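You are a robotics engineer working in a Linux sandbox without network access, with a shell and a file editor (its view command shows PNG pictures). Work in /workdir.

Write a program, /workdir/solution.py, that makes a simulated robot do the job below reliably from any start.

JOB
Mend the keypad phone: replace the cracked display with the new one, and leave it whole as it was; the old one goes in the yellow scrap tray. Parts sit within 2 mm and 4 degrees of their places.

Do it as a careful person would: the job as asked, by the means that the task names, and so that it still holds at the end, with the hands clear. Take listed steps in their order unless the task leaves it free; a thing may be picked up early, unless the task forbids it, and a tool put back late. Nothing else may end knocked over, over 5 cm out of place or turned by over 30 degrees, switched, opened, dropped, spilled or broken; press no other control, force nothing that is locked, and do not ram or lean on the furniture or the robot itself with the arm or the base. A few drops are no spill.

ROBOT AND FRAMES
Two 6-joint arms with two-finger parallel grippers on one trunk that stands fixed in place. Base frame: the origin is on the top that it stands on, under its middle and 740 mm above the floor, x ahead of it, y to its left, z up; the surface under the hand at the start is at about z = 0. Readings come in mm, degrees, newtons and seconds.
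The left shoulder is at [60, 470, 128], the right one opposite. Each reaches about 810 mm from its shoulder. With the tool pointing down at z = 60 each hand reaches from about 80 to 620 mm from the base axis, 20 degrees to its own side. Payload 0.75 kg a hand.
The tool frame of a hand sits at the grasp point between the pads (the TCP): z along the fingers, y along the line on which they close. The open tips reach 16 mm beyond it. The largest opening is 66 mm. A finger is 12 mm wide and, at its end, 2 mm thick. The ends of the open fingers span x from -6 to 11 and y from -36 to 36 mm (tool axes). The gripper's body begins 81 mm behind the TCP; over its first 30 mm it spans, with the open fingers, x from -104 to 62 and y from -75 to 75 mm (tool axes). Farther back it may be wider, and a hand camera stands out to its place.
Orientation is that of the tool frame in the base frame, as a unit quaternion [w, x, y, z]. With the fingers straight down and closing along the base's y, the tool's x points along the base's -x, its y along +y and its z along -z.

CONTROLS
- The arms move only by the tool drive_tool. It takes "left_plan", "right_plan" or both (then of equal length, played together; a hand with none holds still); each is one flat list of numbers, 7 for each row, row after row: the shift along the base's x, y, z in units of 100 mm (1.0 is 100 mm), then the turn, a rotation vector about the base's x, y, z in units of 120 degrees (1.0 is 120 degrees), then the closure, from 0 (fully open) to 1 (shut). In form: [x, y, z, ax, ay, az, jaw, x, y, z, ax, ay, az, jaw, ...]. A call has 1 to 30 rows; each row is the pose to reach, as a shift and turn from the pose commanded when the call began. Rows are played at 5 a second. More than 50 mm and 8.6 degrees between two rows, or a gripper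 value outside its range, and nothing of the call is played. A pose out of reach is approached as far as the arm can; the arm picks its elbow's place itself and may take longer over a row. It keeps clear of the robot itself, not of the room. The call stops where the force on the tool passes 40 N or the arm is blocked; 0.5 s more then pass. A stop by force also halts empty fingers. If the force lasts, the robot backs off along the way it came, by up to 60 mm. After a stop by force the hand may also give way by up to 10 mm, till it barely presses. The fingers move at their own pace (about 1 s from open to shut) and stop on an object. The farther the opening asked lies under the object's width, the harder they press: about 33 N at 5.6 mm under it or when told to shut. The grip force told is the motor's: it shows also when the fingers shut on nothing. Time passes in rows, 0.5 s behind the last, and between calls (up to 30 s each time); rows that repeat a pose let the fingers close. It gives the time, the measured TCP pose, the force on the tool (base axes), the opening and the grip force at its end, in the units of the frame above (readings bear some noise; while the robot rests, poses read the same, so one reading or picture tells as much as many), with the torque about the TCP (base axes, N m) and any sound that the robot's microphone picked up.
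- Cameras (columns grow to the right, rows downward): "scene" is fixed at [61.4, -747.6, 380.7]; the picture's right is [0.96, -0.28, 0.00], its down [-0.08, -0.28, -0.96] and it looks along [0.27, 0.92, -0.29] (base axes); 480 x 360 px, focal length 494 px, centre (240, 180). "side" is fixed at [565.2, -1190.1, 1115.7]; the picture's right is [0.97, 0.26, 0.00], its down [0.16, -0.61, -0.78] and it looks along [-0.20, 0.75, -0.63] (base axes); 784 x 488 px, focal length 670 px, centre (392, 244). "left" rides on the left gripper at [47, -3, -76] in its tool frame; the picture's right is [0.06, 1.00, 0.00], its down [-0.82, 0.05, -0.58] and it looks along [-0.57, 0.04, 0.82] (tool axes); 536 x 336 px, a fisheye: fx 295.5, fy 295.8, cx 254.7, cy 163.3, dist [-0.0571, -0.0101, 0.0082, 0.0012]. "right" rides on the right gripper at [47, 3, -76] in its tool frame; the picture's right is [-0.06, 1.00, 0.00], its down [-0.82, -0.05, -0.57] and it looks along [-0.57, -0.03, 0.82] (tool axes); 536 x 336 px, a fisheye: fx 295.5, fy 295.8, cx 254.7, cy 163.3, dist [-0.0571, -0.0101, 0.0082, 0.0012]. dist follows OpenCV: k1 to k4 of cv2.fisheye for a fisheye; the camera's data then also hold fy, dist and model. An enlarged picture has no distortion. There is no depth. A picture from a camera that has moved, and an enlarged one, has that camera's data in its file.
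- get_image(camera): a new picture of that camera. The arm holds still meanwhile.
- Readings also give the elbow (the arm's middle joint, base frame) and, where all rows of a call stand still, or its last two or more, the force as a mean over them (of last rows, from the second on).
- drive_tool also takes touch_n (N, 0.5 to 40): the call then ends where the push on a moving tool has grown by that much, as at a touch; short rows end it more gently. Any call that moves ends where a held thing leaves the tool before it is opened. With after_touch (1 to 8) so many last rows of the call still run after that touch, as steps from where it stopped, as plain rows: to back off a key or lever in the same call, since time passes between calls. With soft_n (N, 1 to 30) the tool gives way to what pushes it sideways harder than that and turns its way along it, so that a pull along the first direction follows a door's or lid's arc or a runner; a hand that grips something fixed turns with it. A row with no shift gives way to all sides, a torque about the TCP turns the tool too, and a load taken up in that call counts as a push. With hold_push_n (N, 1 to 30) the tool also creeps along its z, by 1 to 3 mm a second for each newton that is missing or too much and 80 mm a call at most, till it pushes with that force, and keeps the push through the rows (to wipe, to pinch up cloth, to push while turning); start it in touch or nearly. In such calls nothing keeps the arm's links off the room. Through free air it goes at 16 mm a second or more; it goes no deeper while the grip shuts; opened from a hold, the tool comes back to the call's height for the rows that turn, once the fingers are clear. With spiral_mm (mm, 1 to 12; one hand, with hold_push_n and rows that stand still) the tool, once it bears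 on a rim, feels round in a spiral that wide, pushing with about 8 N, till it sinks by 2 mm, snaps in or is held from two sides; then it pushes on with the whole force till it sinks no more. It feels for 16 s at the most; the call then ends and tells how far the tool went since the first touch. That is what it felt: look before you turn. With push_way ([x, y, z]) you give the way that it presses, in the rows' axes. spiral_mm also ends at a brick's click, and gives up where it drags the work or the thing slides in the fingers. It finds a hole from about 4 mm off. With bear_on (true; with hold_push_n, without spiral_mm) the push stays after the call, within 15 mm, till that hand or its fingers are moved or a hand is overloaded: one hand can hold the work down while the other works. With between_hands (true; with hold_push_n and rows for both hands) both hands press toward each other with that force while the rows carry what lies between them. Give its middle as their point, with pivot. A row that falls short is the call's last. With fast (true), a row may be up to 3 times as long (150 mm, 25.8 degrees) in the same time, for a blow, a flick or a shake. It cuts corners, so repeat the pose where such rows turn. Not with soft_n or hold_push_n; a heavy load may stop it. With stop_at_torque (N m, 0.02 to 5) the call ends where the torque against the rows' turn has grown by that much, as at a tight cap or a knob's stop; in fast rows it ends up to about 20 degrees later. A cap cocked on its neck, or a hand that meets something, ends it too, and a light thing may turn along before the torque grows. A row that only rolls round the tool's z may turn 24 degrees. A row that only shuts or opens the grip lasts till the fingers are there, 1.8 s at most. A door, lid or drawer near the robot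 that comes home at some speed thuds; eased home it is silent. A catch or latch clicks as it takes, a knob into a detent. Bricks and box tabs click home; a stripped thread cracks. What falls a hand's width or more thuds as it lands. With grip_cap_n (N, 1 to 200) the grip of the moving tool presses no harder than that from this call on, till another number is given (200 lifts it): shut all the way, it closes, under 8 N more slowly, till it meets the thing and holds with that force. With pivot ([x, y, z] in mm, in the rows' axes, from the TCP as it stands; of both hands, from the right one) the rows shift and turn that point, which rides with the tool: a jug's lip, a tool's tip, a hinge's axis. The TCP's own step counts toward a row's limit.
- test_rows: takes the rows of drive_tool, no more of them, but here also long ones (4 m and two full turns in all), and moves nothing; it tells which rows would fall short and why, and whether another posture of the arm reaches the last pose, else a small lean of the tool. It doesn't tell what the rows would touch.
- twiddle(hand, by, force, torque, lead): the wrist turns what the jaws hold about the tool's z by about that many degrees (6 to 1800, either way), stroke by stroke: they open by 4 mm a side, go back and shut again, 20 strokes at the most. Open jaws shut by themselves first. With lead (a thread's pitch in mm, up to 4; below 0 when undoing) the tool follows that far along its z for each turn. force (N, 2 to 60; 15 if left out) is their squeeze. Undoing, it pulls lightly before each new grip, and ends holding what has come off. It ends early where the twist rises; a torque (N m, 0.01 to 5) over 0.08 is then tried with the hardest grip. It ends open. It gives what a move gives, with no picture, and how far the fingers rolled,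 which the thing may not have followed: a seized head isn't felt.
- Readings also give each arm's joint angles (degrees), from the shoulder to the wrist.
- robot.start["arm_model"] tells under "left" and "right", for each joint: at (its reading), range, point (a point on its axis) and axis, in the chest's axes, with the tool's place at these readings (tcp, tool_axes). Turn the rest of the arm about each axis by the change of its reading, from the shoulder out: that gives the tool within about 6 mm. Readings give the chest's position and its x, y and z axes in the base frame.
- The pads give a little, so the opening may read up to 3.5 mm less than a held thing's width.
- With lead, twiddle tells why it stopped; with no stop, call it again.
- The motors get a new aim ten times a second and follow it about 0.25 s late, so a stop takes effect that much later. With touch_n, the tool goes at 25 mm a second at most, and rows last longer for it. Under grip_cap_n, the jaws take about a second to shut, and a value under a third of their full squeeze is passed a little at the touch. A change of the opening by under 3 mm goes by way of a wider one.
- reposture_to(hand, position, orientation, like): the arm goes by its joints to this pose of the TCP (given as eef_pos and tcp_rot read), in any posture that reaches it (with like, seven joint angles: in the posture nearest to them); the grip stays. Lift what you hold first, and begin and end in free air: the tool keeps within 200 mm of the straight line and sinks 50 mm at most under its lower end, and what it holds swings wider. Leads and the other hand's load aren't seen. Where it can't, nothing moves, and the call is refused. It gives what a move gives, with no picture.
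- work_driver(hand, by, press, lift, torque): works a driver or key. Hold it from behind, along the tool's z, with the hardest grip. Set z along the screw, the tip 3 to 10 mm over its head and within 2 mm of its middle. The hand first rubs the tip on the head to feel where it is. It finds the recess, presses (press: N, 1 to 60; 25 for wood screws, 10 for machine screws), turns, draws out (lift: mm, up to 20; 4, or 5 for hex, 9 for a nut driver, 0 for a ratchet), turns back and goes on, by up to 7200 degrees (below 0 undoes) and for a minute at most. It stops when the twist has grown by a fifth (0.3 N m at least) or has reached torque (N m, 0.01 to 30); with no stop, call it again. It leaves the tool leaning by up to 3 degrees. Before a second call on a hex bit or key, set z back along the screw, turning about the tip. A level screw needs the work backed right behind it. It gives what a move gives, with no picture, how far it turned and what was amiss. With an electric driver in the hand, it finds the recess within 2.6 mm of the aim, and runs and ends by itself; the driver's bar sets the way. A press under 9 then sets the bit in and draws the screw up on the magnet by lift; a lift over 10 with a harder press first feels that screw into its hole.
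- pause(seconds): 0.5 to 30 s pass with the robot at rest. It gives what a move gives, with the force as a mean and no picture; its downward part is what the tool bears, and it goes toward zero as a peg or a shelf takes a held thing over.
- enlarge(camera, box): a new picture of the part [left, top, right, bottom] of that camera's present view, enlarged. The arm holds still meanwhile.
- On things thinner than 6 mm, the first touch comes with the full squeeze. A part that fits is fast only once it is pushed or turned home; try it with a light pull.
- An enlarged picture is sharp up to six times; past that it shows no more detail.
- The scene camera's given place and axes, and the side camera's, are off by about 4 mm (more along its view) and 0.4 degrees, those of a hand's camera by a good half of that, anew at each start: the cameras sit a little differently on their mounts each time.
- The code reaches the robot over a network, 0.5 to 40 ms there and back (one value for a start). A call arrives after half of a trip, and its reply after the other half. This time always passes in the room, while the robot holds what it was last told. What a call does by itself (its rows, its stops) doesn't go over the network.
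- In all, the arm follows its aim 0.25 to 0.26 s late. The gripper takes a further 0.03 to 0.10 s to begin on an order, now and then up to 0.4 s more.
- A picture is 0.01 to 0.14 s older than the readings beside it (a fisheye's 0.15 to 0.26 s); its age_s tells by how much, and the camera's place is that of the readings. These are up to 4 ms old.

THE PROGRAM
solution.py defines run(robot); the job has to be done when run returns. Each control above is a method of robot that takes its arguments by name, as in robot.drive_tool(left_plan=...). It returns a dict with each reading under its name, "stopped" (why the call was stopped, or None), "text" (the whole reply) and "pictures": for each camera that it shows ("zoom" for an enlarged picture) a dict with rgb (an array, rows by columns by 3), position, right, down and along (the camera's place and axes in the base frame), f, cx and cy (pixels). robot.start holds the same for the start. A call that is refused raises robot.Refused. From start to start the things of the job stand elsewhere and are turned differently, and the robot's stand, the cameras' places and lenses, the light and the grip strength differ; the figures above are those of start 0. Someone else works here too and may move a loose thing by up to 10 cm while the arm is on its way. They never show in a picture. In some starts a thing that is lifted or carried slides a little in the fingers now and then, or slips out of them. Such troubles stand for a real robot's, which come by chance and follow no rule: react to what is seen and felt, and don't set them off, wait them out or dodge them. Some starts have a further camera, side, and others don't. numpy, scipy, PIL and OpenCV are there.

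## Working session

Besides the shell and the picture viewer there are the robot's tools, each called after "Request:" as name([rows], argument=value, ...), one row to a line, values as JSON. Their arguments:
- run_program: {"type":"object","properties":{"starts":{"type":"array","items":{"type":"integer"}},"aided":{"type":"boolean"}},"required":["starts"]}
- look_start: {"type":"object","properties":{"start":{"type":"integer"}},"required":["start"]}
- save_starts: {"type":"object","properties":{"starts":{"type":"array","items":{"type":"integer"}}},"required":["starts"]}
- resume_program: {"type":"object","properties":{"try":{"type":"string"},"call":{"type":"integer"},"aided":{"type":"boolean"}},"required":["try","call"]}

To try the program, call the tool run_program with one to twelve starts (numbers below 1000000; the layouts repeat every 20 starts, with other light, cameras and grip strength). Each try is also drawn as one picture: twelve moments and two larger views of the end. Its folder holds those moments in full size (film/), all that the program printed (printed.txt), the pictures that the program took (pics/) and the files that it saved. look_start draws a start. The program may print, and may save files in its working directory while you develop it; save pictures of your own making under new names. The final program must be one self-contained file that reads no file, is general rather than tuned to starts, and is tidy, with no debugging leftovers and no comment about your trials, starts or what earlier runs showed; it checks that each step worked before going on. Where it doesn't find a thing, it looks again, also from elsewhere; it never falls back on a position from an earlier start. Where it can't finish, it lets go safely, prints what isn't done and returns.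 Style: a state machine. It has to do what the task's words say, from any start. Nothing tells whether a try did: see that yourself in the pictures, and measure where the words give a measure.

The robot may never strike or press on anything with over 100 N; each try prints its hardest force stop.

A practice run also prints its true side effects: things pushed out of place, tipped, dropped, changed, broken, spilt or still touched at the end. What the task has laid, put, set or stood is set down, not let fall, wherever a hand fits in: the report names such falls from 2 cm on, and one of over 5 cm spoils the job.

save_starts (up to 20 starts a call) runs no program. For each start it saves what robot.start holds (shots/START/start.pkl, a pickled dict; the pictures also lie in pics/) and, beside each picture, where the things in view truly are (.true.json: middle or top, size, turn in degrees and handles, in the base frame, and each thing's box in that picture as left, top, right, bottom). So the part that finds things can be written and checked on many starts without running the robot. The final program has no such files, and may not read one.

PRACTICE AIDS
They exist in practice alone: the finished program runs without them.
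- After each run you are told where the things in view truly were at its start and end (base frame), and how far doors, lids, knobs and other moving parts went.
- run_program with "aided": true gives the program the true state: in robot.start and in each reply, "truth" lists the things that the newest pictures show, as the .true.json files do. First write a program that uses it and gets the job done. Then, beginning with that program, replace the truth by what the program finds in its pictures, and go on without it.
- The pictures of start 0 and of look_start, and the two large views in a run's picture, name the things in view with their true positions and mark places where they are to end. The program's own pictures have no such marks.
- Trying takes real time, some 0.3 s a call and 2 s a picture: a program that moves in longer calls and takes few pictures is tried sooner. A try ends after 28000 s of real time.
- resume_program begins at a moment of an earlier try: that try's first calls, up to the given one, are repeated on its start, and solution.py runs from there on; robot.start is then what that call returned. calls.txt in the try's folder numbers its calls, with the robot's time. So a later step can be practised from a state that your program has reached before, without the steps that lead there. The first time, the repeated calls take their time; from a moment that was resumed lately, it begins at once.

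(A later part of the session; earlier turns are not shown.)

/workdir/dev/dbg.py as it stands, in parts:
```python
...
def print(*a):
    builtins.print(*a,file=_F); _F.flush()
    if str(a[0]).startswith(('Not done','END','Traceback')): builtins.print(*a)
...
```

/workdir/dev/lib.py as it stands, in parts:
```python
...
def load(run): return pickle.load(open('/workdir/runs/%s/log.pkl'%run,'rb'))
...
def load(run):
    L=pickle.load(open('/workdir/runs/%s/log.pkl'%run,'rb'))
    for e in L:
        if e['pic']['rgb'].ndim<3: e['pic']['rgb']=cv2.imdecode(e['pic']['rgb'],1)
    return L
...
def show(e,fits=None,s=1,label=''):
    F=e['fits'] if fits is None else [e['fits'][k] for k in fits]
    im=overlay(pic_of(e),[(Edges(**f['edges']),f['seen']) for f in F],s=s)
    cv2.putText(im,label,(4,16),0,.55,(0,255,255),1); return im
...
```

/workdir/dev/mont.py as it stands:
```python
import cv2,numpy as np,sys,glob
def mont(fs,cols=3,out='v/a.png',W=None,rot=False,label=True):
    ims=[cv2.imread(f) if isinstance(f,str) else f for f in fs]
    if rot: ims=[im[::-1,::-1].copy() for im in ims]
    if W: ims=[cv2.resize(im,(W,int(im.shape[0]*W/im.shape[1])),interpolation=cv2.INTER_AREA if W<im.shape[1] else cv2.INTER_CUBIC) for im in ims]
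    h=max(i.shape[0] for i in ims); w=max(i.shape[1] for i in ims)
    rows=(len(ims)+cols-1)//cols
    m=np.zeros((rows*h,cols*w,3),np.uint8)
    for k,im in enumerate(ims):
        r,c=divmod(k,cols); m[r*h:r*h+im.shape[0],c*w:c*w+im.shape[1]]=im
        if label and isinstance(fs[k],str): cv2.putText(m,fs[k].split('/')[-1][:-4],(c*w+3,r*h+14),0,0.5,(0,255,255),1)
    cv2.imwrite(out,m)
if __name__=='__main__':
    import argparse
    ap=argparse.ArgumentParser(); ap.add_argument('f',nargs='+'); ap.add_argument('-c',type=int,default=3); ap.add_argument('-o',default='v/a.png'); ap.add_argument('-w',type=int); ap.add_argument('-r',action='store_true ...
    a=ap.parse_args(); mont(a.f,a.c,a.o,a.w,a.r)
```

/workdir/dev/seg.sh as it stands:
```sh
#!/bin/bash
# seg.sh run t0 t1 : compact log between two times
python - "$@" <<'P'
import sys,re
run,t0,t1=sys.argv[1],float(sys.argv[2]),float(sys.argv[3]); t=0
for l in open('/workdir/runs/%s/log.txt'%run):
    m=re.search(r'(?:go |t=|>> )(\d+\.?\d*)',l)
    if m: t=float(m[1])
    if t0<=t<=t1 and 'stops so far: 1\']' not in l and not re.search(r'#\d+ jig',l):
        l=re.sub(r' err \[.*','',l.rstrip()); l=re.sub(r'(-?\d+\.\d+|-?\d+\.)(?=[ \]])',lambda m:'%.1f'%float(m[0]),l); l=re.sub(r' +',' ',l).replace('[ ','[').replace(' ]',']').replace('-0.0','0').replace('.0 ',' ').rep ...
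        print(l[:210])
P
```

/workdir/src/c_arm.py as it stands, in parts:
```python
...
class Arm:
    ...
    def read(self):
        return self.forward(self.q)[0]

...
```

View /workdir/v/a.png

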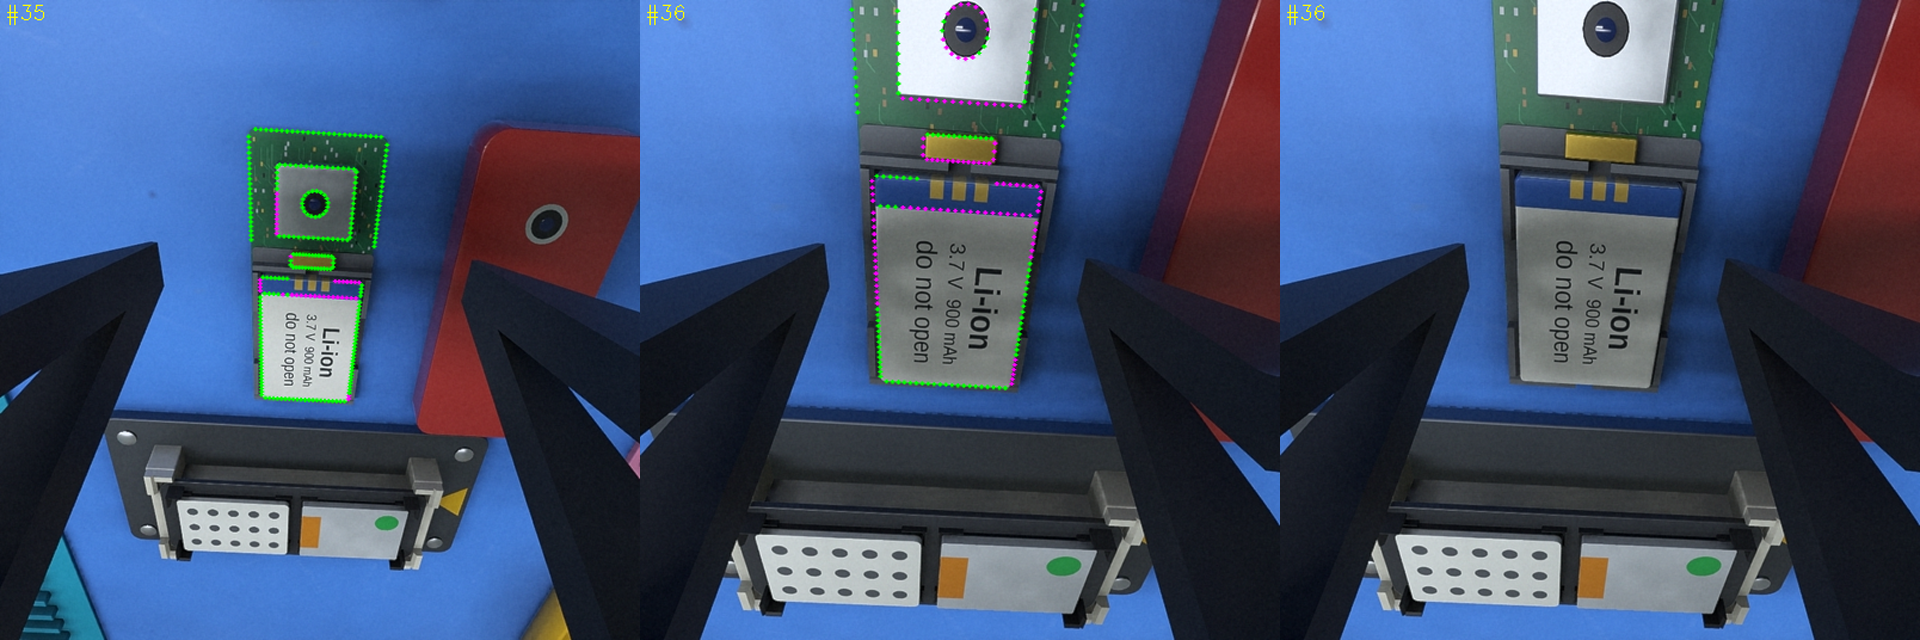

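```bash
cd /workdir && dev/seg.sh 028_start7 262 392 | sed 's/T:.*circuit board/T: board/; s/; battery cover.*//; s/ F \[/ F[/; s/ w [0-9.]*$//' | cut -c1-150 | grep -v "#.* n0 "| head -100
```

```text
 go 265.3 [74.7 0.8 58] miss [-0.1 -0.4 -0.6 0.1 0.5 -0.3] F[-1.7 4.3 -0.6]
 #42 board wit n281 s0.9 at [106.2 0.2 -1.1 -0.4 -0.9 90]
 whole board wit True
 T: board [107, 1, 3] y90 t0; block battery [126, 1, 5] y90 t0; battery frame [124, 1, 3] y90 t0
PICK board with frame and battery home t=265
 go 269.3 [118.2 0.2 58] miss [-0.2 0.8 -0.3 0.2 0 -0.1] F[-2.9 4 -0.2]
 go 271.7 [118.2 0.2 11.2] miss [-1.2 1.1 -0.8 0.1 0.3 -0.1] F[-0.8 0.8 0.9]
 #43 board wit n195 s0.9 at [105.4 -0.7 -0.8 0 -0.9 90]
 go 273.3 [117.4 -0.7 11.5] miss [0.5 -0.5 -0.2 0.2 0 0.4] F[-2.6 3.8 0.3]
 #44 board wit n194 s0.9 at [105.4 -1 -0.7 -0.1 -0.9 90]
 go 275.7 [117.4 -1 -1.9] miss [0.3 -0.3 2 0.2 0 0.2] F[1.2 0.6 7.6]
 go 277.4 [117.4 -1 -4.9] miss [0.2 -0.5 5 0.2 0 0] F[-0.9 0.7 10.2]
 go 281.4 [117.8 0.6 14] miss [-0.4 0.8 -2.7 0.2 0.2 0.1] F[0 0.8 -2.5]
 #45 board wit n181 s0.8 at [104.9 1.7 10.8 0.2 -0.9 90.3]
 whole board wit True
 T: board [106, 3, 14] y90 t0; block battery [126, 3, 16] y90 t0; battery frame [124, 3, 15] y90 t0
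FIT_IN board with frame and battery home t=281
 go 284 [117.3 1.5 41.5] miss [0.2 0.1 -2.7 0.4 0 0.1] F[-0.3 -0.3 -1.6]
 go 290.4 [-0.2 -12.5 41.5] miss [-0.1 -0.4 -0.7 0.1 -0.3 -0.1] F[-1.8 3.3 -0.9]
 go 291.9 [-0.2 -12.5 36] miss [-0.7 -0.4 -0.8 0.1 -0.2 -0.3] F[-0.6 -0.7 1]
 #46 board wit n135 s0.6 at [-0.4 -0.5 33.5 -0.4 -0.1 -0.5]
 #46 board wit* n136 s0.6 at [-0.4 -0.5 33.5 -0.4 -0.1 -0.5]
 go 294.6 [-0.3 -12.4 27.6] miss [0.9 -0.4 4.1 -0.5 -0.3 0.1] F[-0.4 -0.3 12]
 #47 board wit n134 s0.6 at [1 -0.6 30 -0.2 -0.3 0.1]
 #47 board wit* n135 s0.6 at [1 -0.6 30 -0.2 -0.3 0.1]
 go 297.1 [-1.1 -12 28.2] miss [1.6 -0.7 3.6 -0.6 -0.2 0.1] F[0.7 1 6.6]
 #48 board wit n140 s0.7 at [0.8 -0.6 30.1 -0.2 -0.3 0.1]
 #48 board wit* n140 s0.7 at [0.8 -0.6 30.1 -0.2 -0.3 0.1]
 go 299.5 [-1.7 -11.6 28.2] miss [2.2 -1.1 3.7 -0.8 -0.4 0.1] F[1.8 -2.1 8.7]
 #49 board wit n138 s0.6 at [0.9 -0.6 30.2 -0.4 -0.5 0]
 #49 board wit* n138 s0.6 at [0.9 -0.6 30.2 -0.4 -0.5 0]
 go 301.8 [-2.3 -11.1 28.2] miss [2.3 -0.4 3.7 -0.5 -0.4 0.1] F[2.6 -0.1 6.3]
 #50 board wit n135 s0.6 at [0.4 0.6 30.2 -0.1 -0.5 0.1]
 #50 board wit* n135 s0.6 at [0.4 0.6 30.2 -0.1 -0.5 0.1]
 go 304.2 [-2.5 -11.6 28.3] miss [2.1 0.2 3.5 -0.4 -0.2 0.1] F[1 2.1 6.2]
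 #51 board wit n138 s0.6 at [0 0.8 30.2 0 -0.3 0]
 #51 board wit* n138 s0.6 at [0 0.8 30.2 0 -0.3 0]
 go 306.8 [-0.2 -11.6 41.8] miss [-0.1 0.3 -2.1 0 0 0.1] F[-0.2 0.7 -1.9]
 go 308.1 [-0.3 -12.3 37.1] miss [0.1 -2 0.7 -0.4 -0.2 -0.1] F[-1.9 2.9 -0.2]
 #52 board wit n135 s0.6 at [0.2 -2.1 36.2 -0.4 -0.2 -0.1]
 #52 board wit* n135 s0.6 at [0.2 -2.1 36.1 -0.4 -0.2 -0.1]
 go 310.1 [-0.4 -11.8 37.1] miss [-0.4 -0.1 -1.6 0.1 0.1 -0.1] F[1.6 -4.3 -1.2]
 #53 board wit n133 s0.6 at [-0.5 0.5 34 0.1 0.1 0]
 #53 board wit* n133 s0.6 at [-0.5 0.5 34 0.1 0.1 0]
 go 313 [-0.3 -12.4 27.6] miss [0.1 -1.2 3.9 -0.3 -0.2 -0.1] F[0.1 0.9 6.5]
 #54 board wit n137 s0.6 at [0.1 -1.4 29.8 -0.3 -0.2 -0.1]
 #54 board wit* n137 s0.6 at [0.1 -1.4 29.8 -0.3 -0.2 -0.1]
 go 315.4 [-0.5 -11.5 27.9] miss [0.9 -2.2 3.9 -0.4 -0.3 -0.1] F[0.6 -2.5 9.4]
 #55 board wit n136 s0.6 at [0.7 -1.5 30.1 0 -0.3 -0.1]
 #55 board wit* n136 s0.6 at [0.7 -1.5 30.1 0 -0.3 -0.1]
 go 317.7 [-1.1 -10.4 28.2] miss [1 -3 3.8 -0.7 -0.3 -0.1] F[0.7 -3.7 5.3]
 #56 board wit n139 s0.7 at [0.2 -1.3 30.3 -0.2 -0.3 0]
 #56 board wit* n139 s0.7 at [0.2 -1.3 30.3 -0.2 -0.3 0.1]
 go 320.2 [-1.2 -9.8 28.4] miss [1.1 -3.5 3.6 -0.9 -0.3 0] F[0.9 -4.3 6.1]
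 #57 board wit n142 s0.7 at [0.1 -1.2 30.2 -0.4 -0.4 0.1]
 #57 board wit* n142 s0.7 at [0.1 -1.2 30.2 -0.4 -0.4 0.1]
 go 322.6 [-1.3 -9.8 28.3] miss [1.2 -3 3.7 -1 -0.5 -0.1] F[0.7 -3.7 9]
 #58 board wit n139 s0.7 at [0.3 -0.8 30.2 -0.5 -0.6 -0.1]
 #58 board wit* n139 s0.7 at [0.3 -0.8 30.2 -0.5 -0.6 -0.1]
 go 325.1 [0.1 -13.2 41.8] miss [0 0.4 -1.9 0 0 -0.1] F[-0.1 -0.7 -3.2]
 go 326.6 [-0.3 -12.3 37.1] miss [-0.3 -0.6 0.7 -0.2 -0.2 -0.1] F[-1.1 3.2 0]
 #59 board wit n135 s0.6 at [-0.2 -0.7 36.2 -0.2 -0.2 -0.1]
 #59 board wit* n135 s0.6 at [-0.2 -0.7 36.2 -0.2 -0.2 -0.1]
 go 329.7 [-0.3 -12.3 27.6] miss [1.1 -0.7 3.5 -0.3 -0.2 -0.1] F[-0.8 0.9 7.2]
 #60 board wit n140 s0.7 at [1.2 -0.8 29.6 0.4 -0.4 -0.1]
 #60 board wit* n140 s0.7 at [1.2 -0.8 29.6 0.5 -0.4 -0.1]
 go 332.1 [-0.8 -11.6 28.3] miss [1.5 -1.2 3.5 -0.7 -0.5 -0.2] F[0.7 -0.8 5.9]
 #61 board wit n137 s0.6 at [1.1 -0.7 30.4 0.6 -0.7 -0.1]
 #61 board wit* n137 s0.6 at [1.1 -0.7 30.4 0.6 -0.7 -0.1]
 go 334.5 [-1.9 -11.3 27.8] miss [2.7 -0.6 3.5 -0.3 -0.3 0] F[0.4 0.7 5.9]
 #62 board wit n141 s0.7 at [1.2 0.3 30.1 1 -0.6 0.1]
 #62 board wit* n140 s0.7 at [1.2 0.3 30 1 -0.6 0.1]
 go 336.8 [-2.6 -11.5 27.9] miss [3.1 -0.2 3.1 -0.7 -0.4 0.1] F[1.9 -0.2 6.1]
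 #63 board wit n129 s0.6 at [0.9 0.4 29.6 0.6 -0.7 0.1]
 #63 board wit* n129 s0.6 at [0.9 0.4 29.6 0.6 -0.7 0.1]
 go 339.1 [-2.8 -11.8 27.9] miss [3 0.2 3.3 -0.5 -0.2 0.2] F[-1.4 5.2 3.9]
 #64 board wit n133 s0.6 at [0.5 0.6 29.9 0.9 -0.5 0.1]
 #64 board wit* n133 s0.6 at [0.5 0.6 29.9 0.9 -0.5 0.1]
 go 341.8 [0.2 -11.8 41.1] miss [-1.2 0.9 -1.8 0.2 0.1 0.1] F[-0.2 -0.1 -2.9]
 go 343.3 [-0.3 -12.4 36.9] miss [-0.8 0.3 -1.1 0.2 0 0.1] F[1.3 -3.9 -0.5]
 #65 board wit n130 s0.6 at [-0.8 0.4 34.4 0.2 0 0.1]
 #65 board wit* n130 s0.6 at [-0.8 0.4 34.4 0.2 0 0.1]
 go 346.2 [-0.3 -12.3 27.5] miss [0 -0.3 0.8 0.1 0 -0.2] F[-1.2 0.1 2.3]
 #66 board wit n126 s0.6 at [0.1 -0.2 26.9 0.1 0.1 -0.2]
 #66 board wit* n126 s0.6 at [0.1 -0.2 26.9 0.1 0.1 -0.2]
PUSH board with frame and battery home t=346
 >> 348.4 ['heard: snap']
 go 348.4 [-0.7 -12.3 23.5] miss [0.4 -0.1 4 -0.2 0 0] F[-0.3 1.5 11.7]
 >> 349.8 ['heard: pop']
 go 353.7 [-0.3 -12.5 52.4] miss [0.1 0 -0.1 -0.1 0.1 0] F[0.1 0.6 -2.7]
CHECK board with frame and battery home t=354
 go 356.6 [0 -13 58] miss [-0.3 0 -1.2 0.1 0.1 0] F[-0.6 1 -2.7]
 go 358.9 [0.1 32 65.5] miss [0.7 -0.6 -1 -0.1 -0.1 0] F[2.2 -3.7 -0.9]
 #67 board wit n153 s0.5 at [-0.8 0.1 25.3 0.3 3.2 0.7]
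 #67 board wit* n153 s0.5 at [-0.8 0.1 25.2 0.3 3.1 0.7]
 #67 board wit n152 s0.5 at [-0.8 0.1 25.3 0.3 3.3 0.7]
 go 365.2 [0.1 25.4 100] miss [0.1 0.8 -0.6 0 0 0] F[-1 1.1 -1.9]
 #68 battery* n122 s1 at [-0.4 -19.3 27.8 -0.2 2.7 0.7]
 #68 battery n122 s1 at [-0.4 -19.3 27.8 -0.2 2.8 0.7]
 #68 battery* n122 s1 at [-0.4 -19.3 27.8 -0.2 2.7 0.7]
```

```bash
cd /workdir && dev/seg.sh 028_start7 140 262 | sed 's/T:.*new display/T: new/; s/; circuit.*//; s/ F \[/ F[/' | cut -c1-130 | grep -v "#.* n0 \|scrap tra"| head -100; python - <<'E'
exec(open('dev/lib.py').read())
L=load('028_start7')
for i,e in enumerate(L[:70]):
    k=[t for t in (e['truth'] or []) if t['name']=='keypad']
    if k: print(i,k[0]['centre'],k[0]['yaw'],k[0].get('tilt'),end=' | ')
mont([show(L[i],[0] if i in(45,46,51) else [],1,'#%d'%i) for i in (20,41,45,46,51,67)],3,W=620)
E
```

```text
 go 141.6 [105.5 260.3 58] miss [1.1 0.7 1.4 0.1 -0.6 -0.4] F[-0.6 -0.6 2.3] w 65.5
FIND_PART cracked display scrap t=142
 go 145.4 [0 30 58] miss [-0.7 -0.3 0.2 -0.1 -0.2 -0.3] F[-1.2 4 -0.2] w 65.5
 #20 cracked d n161 s1 at [0 26 22.2 0 -0.1 0]
 T: new [-30, 190, 14] y5 t0
PICK cracked display scrap t=145
 go 149.1 [0 26 33] miss [0 0.6 1 -0.3 -0.1 0] F[-0.6 -0.6 1.8] w 43.7
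 #21 cracked d n161 s1 at [0 26 22.3 0.1 -0.2 0]
 go 151.6 [0 26 20.1] miss [-0.1 0.6 2.2 -0.2 -0.1 -0.3] F[-1.5 3.3 5.2] w 43.7
 go 153.4 [0 26 17.1] miss [0.1 0.2 5.2 0.2 -0.1 0.1] F[-4 8.8 7.1] w 43.7
 go 157.1 [-0.3 25 36.3] miss [0.8 0.3 -1.5 0.2 -0.2 -0.1] F[-0.1 0.2 -2.3] w 33.9
 #22 cracked d n133 s1 at [0.6 25.9 34.8 0.6 -0.6 -0.2]
 T: new [-30, 190, 14] y5 t0
LAY cracked display scrap t=157
 go 158.7 [0.5 25.3 36.1] miss [-0.3 -0.2 -0.4 0.1 0 0.1] F[0.9 -4.8 -0.6] w 33.9
 go 162.9 [103.4 213.4 36.1] miss [0.4 -0.5 0.6 -0.1 0 -0.2] F[1.9 -1.6 0] w 33.9
 #23 cracked d n132 s1 at [103.9 213.2 36.3 -0.7 -0.1 -0.2]
 go 165.1 [103.4 213.6 16.4] miss [0.8 -0.3 1.2 -0.2 -0.3 -0.4] F[-0.2 0.7 1.6] w 33.9
 go 167.4 [103.4 213.6 2.4] miss [0 0.4 1.2 0.1 -0.1 0.3] F[0 0.3 1.6] w 33.9
 go 169 [103.4 213.6 -0.6] miss [0.2 0.3 4 0 -0.2 0.3] F[-1.8 2 11.3] w 33.9
 go 174.2 [104.7 213.2 28.5] miss [1 0.4 0.3 0 -0.2 0] F[-0.1 -0.5 -2.6] w 44.1
CHECK cracked display scrap t=174
 go 177.9 [106.3 213.1 58] miss [0.1 0.1 -0.3 0.2 0 0] F[0.7 0.7 -2.5] w 65.9
 go 179.5 [103.8 218.1 58] miss [0.5 -0.9 0.5 0.1 -0.2 0.1] F[2.6 -3.1 -0.7] w 65.9
 #24 cracked d n161 s1 at [103.3 214.2 2.8 -0.1 0.1 0.3]
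 T: new [-30, 190, 14] y5 t0
FINISH cracked display scrap t=180
PLAN cracked display scrap t=180
FIND_GOAL new display home t=180
FIND_PART new display home t=181
 go 184.6 [104.1 217.4 100] miss [0.9 0.2 1.3 0.1 -0.2 0] F[0.1 0.9 -2.3] w 65.9
 go 187.1 [101.1 256.5 190] miss [0.2 -0.4 0.8 -0.1 -0.1 0.1] F[0.2 -0.9 -2.8] w 65.9
 #25 new displ* n82 s0.5 at [-28.3 218.7 18.9 -2.7 5 96.4]
 #25 new displ n89 s0.6 at [-27.3 218.9 21.1 3.6 -0.1 90.2]
 go 193.2 [66.2 127.7 190] miss [0.5 0.1 -0.5 0.1 -0.3 0] F[-2 2.8 -2.1] w 65.9
 #26 new displ* n75 s0.5 at [87.5 4 1.3 -15.6 -9.5 -101.7]
 #26 new displ n75 s0.5 at [87.5 3.5 0.5 -20.9 -12.4 -102.2]
 #26 new displ* n75 s0.5 at [87.2 5.7 3.8 -15.4 -7.4 -102.3]
 #26 new displ n75 s0.5 at [87.4 4 1.3 -21 -11.5 -102.5]
 go 199.7 [165.2 364.1 170] miss [0.9 0.1 0.7 0.1 -0.1 -0.1] F[-2.1 0.5 -2.2] w 65.9
 go 205.9 [189.5 213.1 170] miss [0.2 0.5 0.3 0 0.2 0.1] F[-1.6 2.1 -1.5] w 65.9
 go 212.3 [-12.7 160.7 170] miss [-0.2 -0.1 0.3 -0.3 -0.2 0.1] F[0.9 -2 0.8] w 65.9
 #29 new displ* n161 s1 at [-29.4 190.4 11.9 -0.4 -1.1 5.6]
 #29 new displ n161 s1 at [-29.4 190.4 11.9 -0.5 -1.2 5.6]
 #29 new displ* n161 s1 at [-29.4 190.4 11.9 -0.4 -1.1 5.6]
 #29 new displ n161 s1 at [-29.4 190.4 11.9 -0.5 -1.2 5.6]
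 #29 new displ* n78 s0.6 at [70 31 34.8 0.9 -3.2 -89.7]
 #29 new displ n76 s0.6 at [69.3 32.7 36.9 0.9 -2 -89.7]
 go 218 [-29.8 194.4 58] miss [0.6 -0.4 1.7 0.2 -0.1 -0.2] F[-0.4 -1.3 2.2] w 65.9
 #30 new displ n161 s1 at [-29.8 190.7 11.2 0 -0.2 5.5]
 T: new [-30, 190, 14] y5 t0
PICK new display home t=218
 go 221.8 [-29.8 190.7 24.1] miss [0.6 -0.1 0.3 -0.1 -0.1 0] F[0.5 -0.6 1.4] w 44.1
 #31 new displ n159 s1 at [-30.1 190.7 11.3 0.2 -0.3 5.5]
 go 224.2 [-30.1 190.7 12.3] miss [-0.6 -0.8 0.6 -0.2 0 0.1] F[0.1 -0.8 1.2] w 44.1
 go 227.9 [-30.6 190.6 26.8] miss [0.5 0.4 0.4 0.1 -0.2 0] F[-0.1 0.7 -1.4] w 33.9
 #32 new displ n132 s0.9 at [-30 191.4 25.5 0.5 -0.2 5.4]
 T: new [-30, 191, 28] y5 t0
FIT_IN new display home t=228
 go 229.7 [-30 191 37.7] miss [0.2 -0.2 0.3 0 -0.1 -0.1] F[-0.1 0.4 -2.6] w 33.9
 go 233.5 [0 25.6 37.7] miss [0 0.6 -0.8 -0.1 0.1 0] F[-1.2 4.6 -0.3] w 33.9
 go 235 [0 25.6 31.9] miss [1 0.5 -1 0.3 0 -0.2] F[0.7 -0.2 1.6] w 33.9
 #33 new displ n137 s1 at [1.1 26.7 29.4 0.5 -0.2 -0.2]
 go 237.2 [0 25.4 22.1] miss [0.8 0.2 3.3 0 -0.4 -0.2] F[0.5 -0.1 10.4] w 33.9
 #34 new displ n138 s1 at [0.9 26.2 24.1 0.1 -0.6 -0.1]
 go 239.1 [-0.8 25.2 21.9] miss [1.9 0.3 3.3 0 -0.4 0] F[1.2 0.4 8.9] w 33.9
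 #35 new displ n138 s1 at [1.2 26.1 23.9 0.1 -0.6 0.1]
 go 240.9 [-1.6 25.1 21.9] miss [2.4 0.4 3.3 0 -0.3 0.1] F[0.9 0.2 7.6] w 33.9
 #36 new displ n138 s1 at [1 26.1 23.9 0.2 -0.6 0.2]
 go 242.8 [-2.3 25.1 21.9] miss [3.2 0.3 3.3 -0.1 -0.4 0.2] F[0.4 0.9 8.3] w 33.9
 #37 new displ n138 s1 at [1 25.9 23.9 0.2 -0.7 0.2]
 go 244.6 [-2.5 25.1 21.9] miss [3.4 0.4 3.2 -0.1 -0.3 0.2] F[1.2 -0.1 8.1] w 33.9
 #38 new displ n138 s1 at [1 26 23.8 0.1 -0.6 0]
 go 246.6 [0.9 25.3 35.1] miss [0.3 -0.9 -0.5 0.1 0.1 0] F[-0.3 0.8 -2.4] w 33.9
 go 248.2 [0 25.4 31.4] miss [1.2 -0.8 2 -0.1 -0.4 0] F[-0.3 -2 1.1] w 33.9
 #39 new displ n137 s1 at [1.4 25 32.1 0.2 -0.6 0]
 go 250.7 [-0.1 25.4 22.1] miss [0 -0.6 2.1 0.1 -0.1 -0.1] F[0.1 -0.7 10.5] w 33.9
 #40 new displ n138 s1 at [0 25.4 23 -1.7 -0.1 -0.1]
PUSH new display home t=251
 go 256 [-0.5 23.9 49.2] miss [0.3 0.2 -1.7 0 -0.1 -0.1] F[-0.3 0.1 -1.9] w 43.7
CHECK new display home t=256
 go 259.3 [0 29.5 59.1] miss [0.7 0.2 -1.5 0.2 -0.2 0] F[-1 0.3 -2.2] w 65.9
 #41 new displ n161 s1 at [0.2 25.9 22.3 0 0.1 0.1]
 T: new [0, 26, 24] y0 t0
FINISH new display home t=259
PLAN new display home t=259
FIND_GOAL board with frame and battery home t=259
FIND_PART board with frame and battery home t=261
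9 [213.0, 5.0, 24.0] -90.0 0 | 10 [213.0, 5.0, 24.0] -90.0 0 | 18 [213.0, 5.0, 24.0] -90.0 0 | 20 [213.0, 5.0, 24.0] -90.0 0 | 21 [213.0, 5.0, 24.0] -90.0 0 | 22 [213.0, 5.0, 24.0] -90.0 0 | 24 [213.0, 5.0, 24.0] -90.0 0 | 25 [213.0, 5.0, 24.0] -90.0 0 | 26 [213.0, 5.0, 24.0] -90.0 0 | 27 [213.0, 5.0, 24.0] -90.0 0 | 28 [213.0, 5.0, 24.0] -90.0 0 | 29 [213.0, 5.0, 24.0] -90.0 0 | 30 [213.0, 5.0, 24.0] -90.0 0 | 33 [213.0, 5.0, 24.0] -90.0 0 | 34 [213.0, 5.0, 24.0] -90.0 0 | 35 [213.0, 5.0, 24.0] -90.0 0 | 36 [213.0, 5.0, 24.0] -90.0 0 | 37 [213.0, 5.0, 24.0] -90.0 0 | 38 [213.0, 5.0, 24.0] -90.0 0 | 39 [213.0, 5.0, 24.0] -90.0 0 | 40 [213.0, 5.0, 24.0] -90.0 0 | 41 [213.0, 5.0, 24.0] -90.0 0 | 
```

View /workdir/v/a.png

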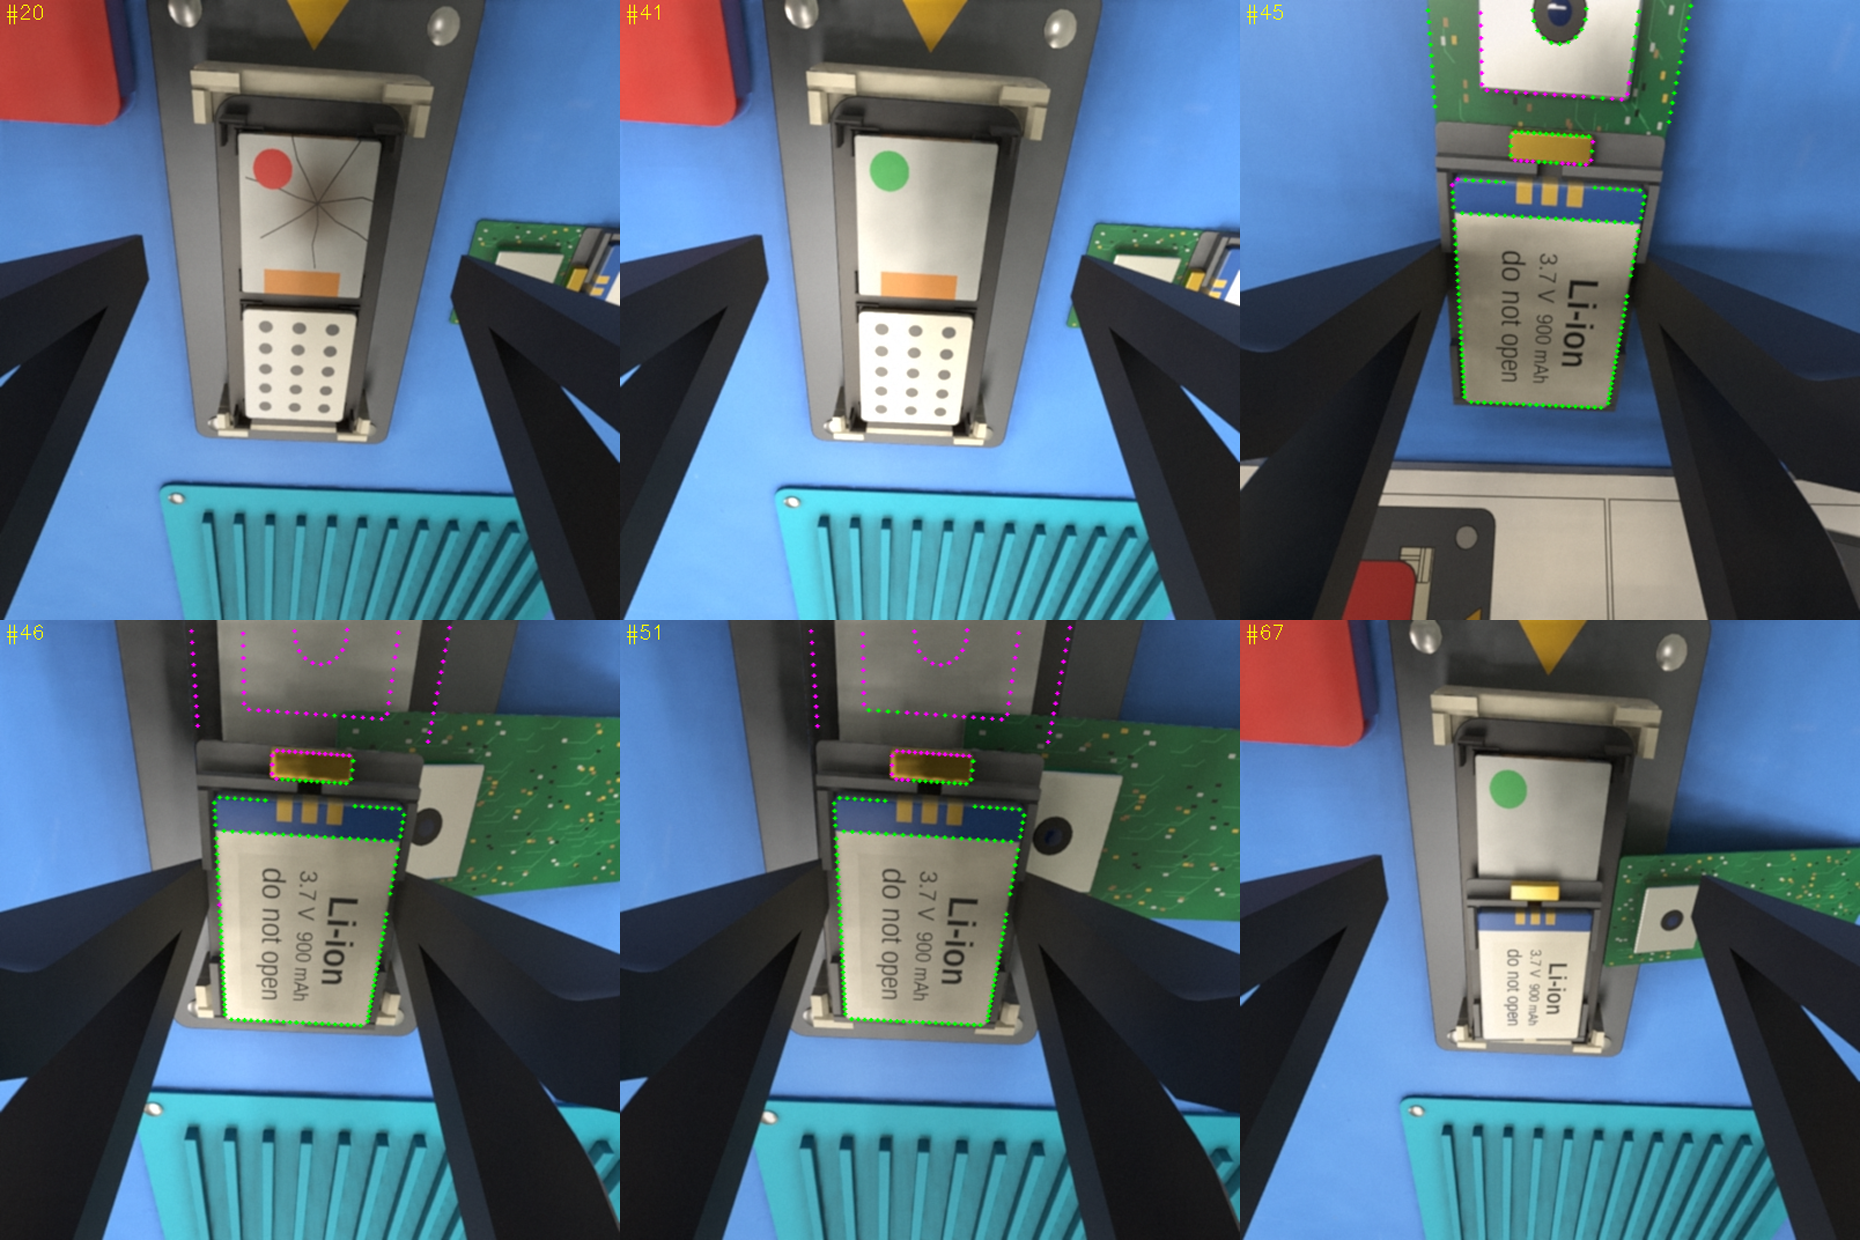

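```bash
cd /workdir && dev/seg.sh 028_start7 462 600 | sed 's/T:.*circuit board/T: board/; s/; b.*//; s/ F \[/ F[/' | cut -c1-130 | grep -v "#.* n0 \|scrap tra\|\*"| head -75; python - <<'E'
exec(open('dev/lib.py').read())
L=load('028_start7')
idx=[i for i,e in enumerate(L) if 465<e['t']<545]
mont([show(L[i],[-1],1,'#%d t%d'%(i,L[i]['t'])) for i in idx[:9]],5,W=390)
E
```

```text
 go 465.8 [105.6 1 58] miss [-0.2 -1.5 -0.5 -0.3 0.1 0.1] F[-3.2 4.7 -0.6] w 65.5
 #82 circuit b n189 s0.7 at [71.1 -0.1 9.3 -11.2 11.6 -89.2]
 #82 circuit b n189 s0.7 at [71.1 -0.1 9.3 -11.2 11.6 -89.2]
 T: board [73, 1, 14] y90 t13
PLAN frame with battery aside t=466
FIND_GOAL circuit board home t=466
FIND_PART circuit board home t=470
 go 471.3 [103.1 0 58] miss [1.3 0 -0.8 -0.2 0.1 0] F[3.8 -3.5 -0.2] w 65.5
 #83 circuit b n187 s0.7 at [71.3 -0.2 9.3 -11.1 11.8 -89.2]
 #83 circuit b n187 s0.7 at [71.3 -0.2 9.3 -11.1 11.8 -89.2]
 T: board [73, 1, 14] y90 t13
PICK circuit board home t=471
 go 478 [62.5 -0.3 58] miss [0.8 -0.3 -0.6 0 -0.5 0.1] F[-2.7 3.7 -0.3] w 54.6
 go 480.1 [62.5 -0.3 23.1] miss [0.4 0.3 0.2 -0.2 -0.2 -0.2] F[-0.4 0.8 1.3] w 54.6
 #84 circuit b n141 s0.8 at [70.7 0 9.2 -10.3 11.1 -89.2]
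 #84 circuit b n141 s0.8 at [70.7 0 9.2 -10.3 11.1 -89.2]
 go 485.9 [58.7 -0.1 10.8] miss [1.6 0.1 -0.1 -0.2 -0.1 -0.1] F[-0.2 -0.5 0.8] w 54.6
 go 490.3 [60.1 0.2 24.2] miss [-0.1 0 -1.3 0.1 0.1 0.2] F[-0.5 0.3 -3.2] w 39.4
 #85 circuit b n109 s0.7 at [70.4 0.4 21.8 -10.2 10.9 -88.8]
 T: board [73, 2, 27] y91 t13
FIT_IN circuit board home t=490
 go 493 [60 0.3 30.9] miss [0.1 0.2 -0.6 0 0 0.1] F[-0.3 0.8 -1.6] w 39.4
 go 495.9 [60 0.3 39.6] miss [0.2 -0.1 -0.9 -0.1 0.2 0] F[2.2 -3.9 -1.4] w 39.4
 >> 500.4 ['stopped in row 20 (left hand): the held thing left the tool; the commanded pose is now the measured one']
 go 500.4 [56 4.3 38.8] miss [-0.5 1.1 -0.7 0.4 -0.1 -0.9] F[-0.6 1.3 -0.2] w 0.0
Setback: the circuit board left the fingers
RECOVER circuit board home t=500
 go 502.5 [55.7 5.6 58] miss [1.9 -3.6 9.8 -1.3 -0.7 -0.1] F[-0.1 1 -2.4] w 0.0
PLAN circuit board home t=502
 go 506.8 [56.2 60.9 100] miss [1.7 -3.9 9.9 -1.7 -0.6 0.1] F[0.9 -3.2 0.2] w 65.9
 #86 circuit b n243 s0.9 at [50.5 14.9 2.2 20.7 2 175]
 #86 circuit b n187 s0.7 at [50.5 14.8 1.8 -1.4 13.2 -3.8]
 #86 circuit b n243 s0.9 at [50.5 14.9 2.2 20.7 2 175]
 #86 circuit b n187 s0.7 at [50.5 14.8 1.8 -1.4 13.2 -3.8]
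 #86 circuit b n243 s0.9 at [50.5 14.9 2.2 20.7 2 175]
 #86 circuit b n187 s0.7 at [50.5 14.8 1.8 -1.4 13.2 -3.8]
 #86 circuit b n243 s0.9 at [50.5 14.9 2.2 20.7 2 175]
 #86 circuit b n144 s0.6 at [50.4 25 8.7 -1.9 -20.4 -3.3]
 #86 circuit b n243 s0.9 at [50.5 14.9 2.2 20.7 2 175]
 #86 circuit b n141 s0.6 at [51.6 26.1 15.6 -2.2 26.7 -4.3]
 #86 circuit b n243 s0.9 at [50.5 14.9 2.2 20.7 2 175]
 #86 circuit b n118 s0.5 at [49.7 29.4 12.4 -54.6 -7.1 -3.8]
 go 516.2 [52.6 46.8 58] miss [-0.7 -0.5 4.9 -0.5 -0.3 0] F[0.5 -0.1 0.6] w 65.9
 #87 circuit b n238 s0.9 at [50.7 15.1 3 19.1 1.4 175.2]
 T: board [51, 16, 7] y176 t11
PLAN circuit board home t=516
FIND_GOAL circuit board home t=516
FIND_PART circuit board home t=518
 go 519 [52.7 47 58] miss [-0.7 -0.8 3.1 -0.4 0 -0.2] F[-1 1.1 -0.4] w 65.9
 #88 circuit b n237 s0.9 at [50.7 15.1 3.1 19.1 1.3 175.3]
 T: board [51, 16, 7] y176 t11
PICK circuit board home t=519
 go 523.1 [56.3 39.2 58] miss [0.1 -0.5 0.8 -0.4 0 0.1] F[-2.7 4.4 -0.3] w 55.0
 go 525.2 [56.3 39.2 21.4] miss [-1.7 1.9 -0.7 0.3 0.3 0] F[-0.6 0.8 0.9] w 55.0
 #89 circuit b n256 s1 at [49.8 14.8 3 17.4 1.5 175.2]
 go 527.5 [53.1 38.8 10.5] miss [0 0.7 0.3 0 0.3 0.1] F[0.6 0.1 0.9] w 55.0
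 go 529 [52.5 38.8 7.6] miss [0.9 0.3 2 -0.2 0.1 0.3] F[2.5 -0.2 2.3] w 55.0
 go 530.8 [51.9 38.8 4.7] miss [1.9 0.1 3.1 -0.3 -0.2 0.5] F[3.5 -1.8 4.1] w 55.0
 go 532.5 [51.3 38.7 1.7] miss [3.1 -0.2 3.6 -0.7 -0.4 0.6] F[3.1 -2.2 5.1] w 54.6
 go 534.9 [57.5 38.5 20.9] miss [-1.8 -0.5 0.5 0 -0.1 -0.1] F[-0.6 0 -2.2] w 55.0
 #90 circuit b n257 s1 at [49.9 14.8 3 17.8 1.6 175.2]
 go 537.4 [53.1 38.9 10.5] miss [-0.3 0.1 2.1 -0.5 -0.1 0.4] F[1.3 -1.2 2.3] w 55.0
 go 539.1 [52.5 38.8 7.5] miss [0.7 0.1 2.2 -0.3 -0.1 0.1] F[0.2 3.4 1.3] w 55.0
 go 540.9 [51.9 38.8 4.6] miss [1.5 0 3.2 -0.5 -0.3 0.6] F[3.5 -1.1 4.9] w 55.0
 go 542.6 [51.3 38.8 1.6] miss [2.9 -0.6 4.2 -0.6 -0.5 0.4] F[1.6 0.2 3.5] w 55.0
 go 545 [57.3 38.2 20.8] miss [-1 -0.6 0.6 -0.2 -0.1 0] F[-0.9 0.7 -1.7] w 55.0
 #91 circuit b n257 s1 at [49.8 14.8 2.9 17.6 1.6 175.2]
 go 547.6 [53.1 38.9 10.4] miss [-0.2 0.1 1.4 -0.6 0 0.3] F[1.5 -0.6 0.2] w 55.0
 go 549.1 [52.5 38.8 7.5] miss [0.5 0 2.6 -0.3 -0.2 0.2] F[-1.5 2.8 1] w 55.0
 go 550.9 [51.9 38.8 4.6] miss [1.5 -0.9 4.2 -0.7 -0.4 0.2] F[2.7 -1.5 3.3] w 54.6
 go 552.6 [51.3 38.8 1.6] miss [2.7 -1.4 4.4 -0.8 -0.5 0.2] F[3.4 -0.8 6.1] w 54.6
 go 554.9 [56.9 37.4 20.9] miss [-0.5 -0.3 -0.2 -0.1 -0.2 0.1] F[-0.5 -0.1 -2.6] w 55.0
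 #92 circuit b n257 s1 at [49.8 14.8 2.9 17.8 1.6 175.1]
 go 557.4 [53.1 38.9 10.4] miss [-0.5 -0.2 1.7 -0.5 0 0] F[0.8 0.1 4] w 55.0
 go 559.1 [52.5 38.8 7.5] miss [0.8 -1.6 3 -0.8 -0.3 0.3] F[-0.1 1.8 1.8] w 55.0
```

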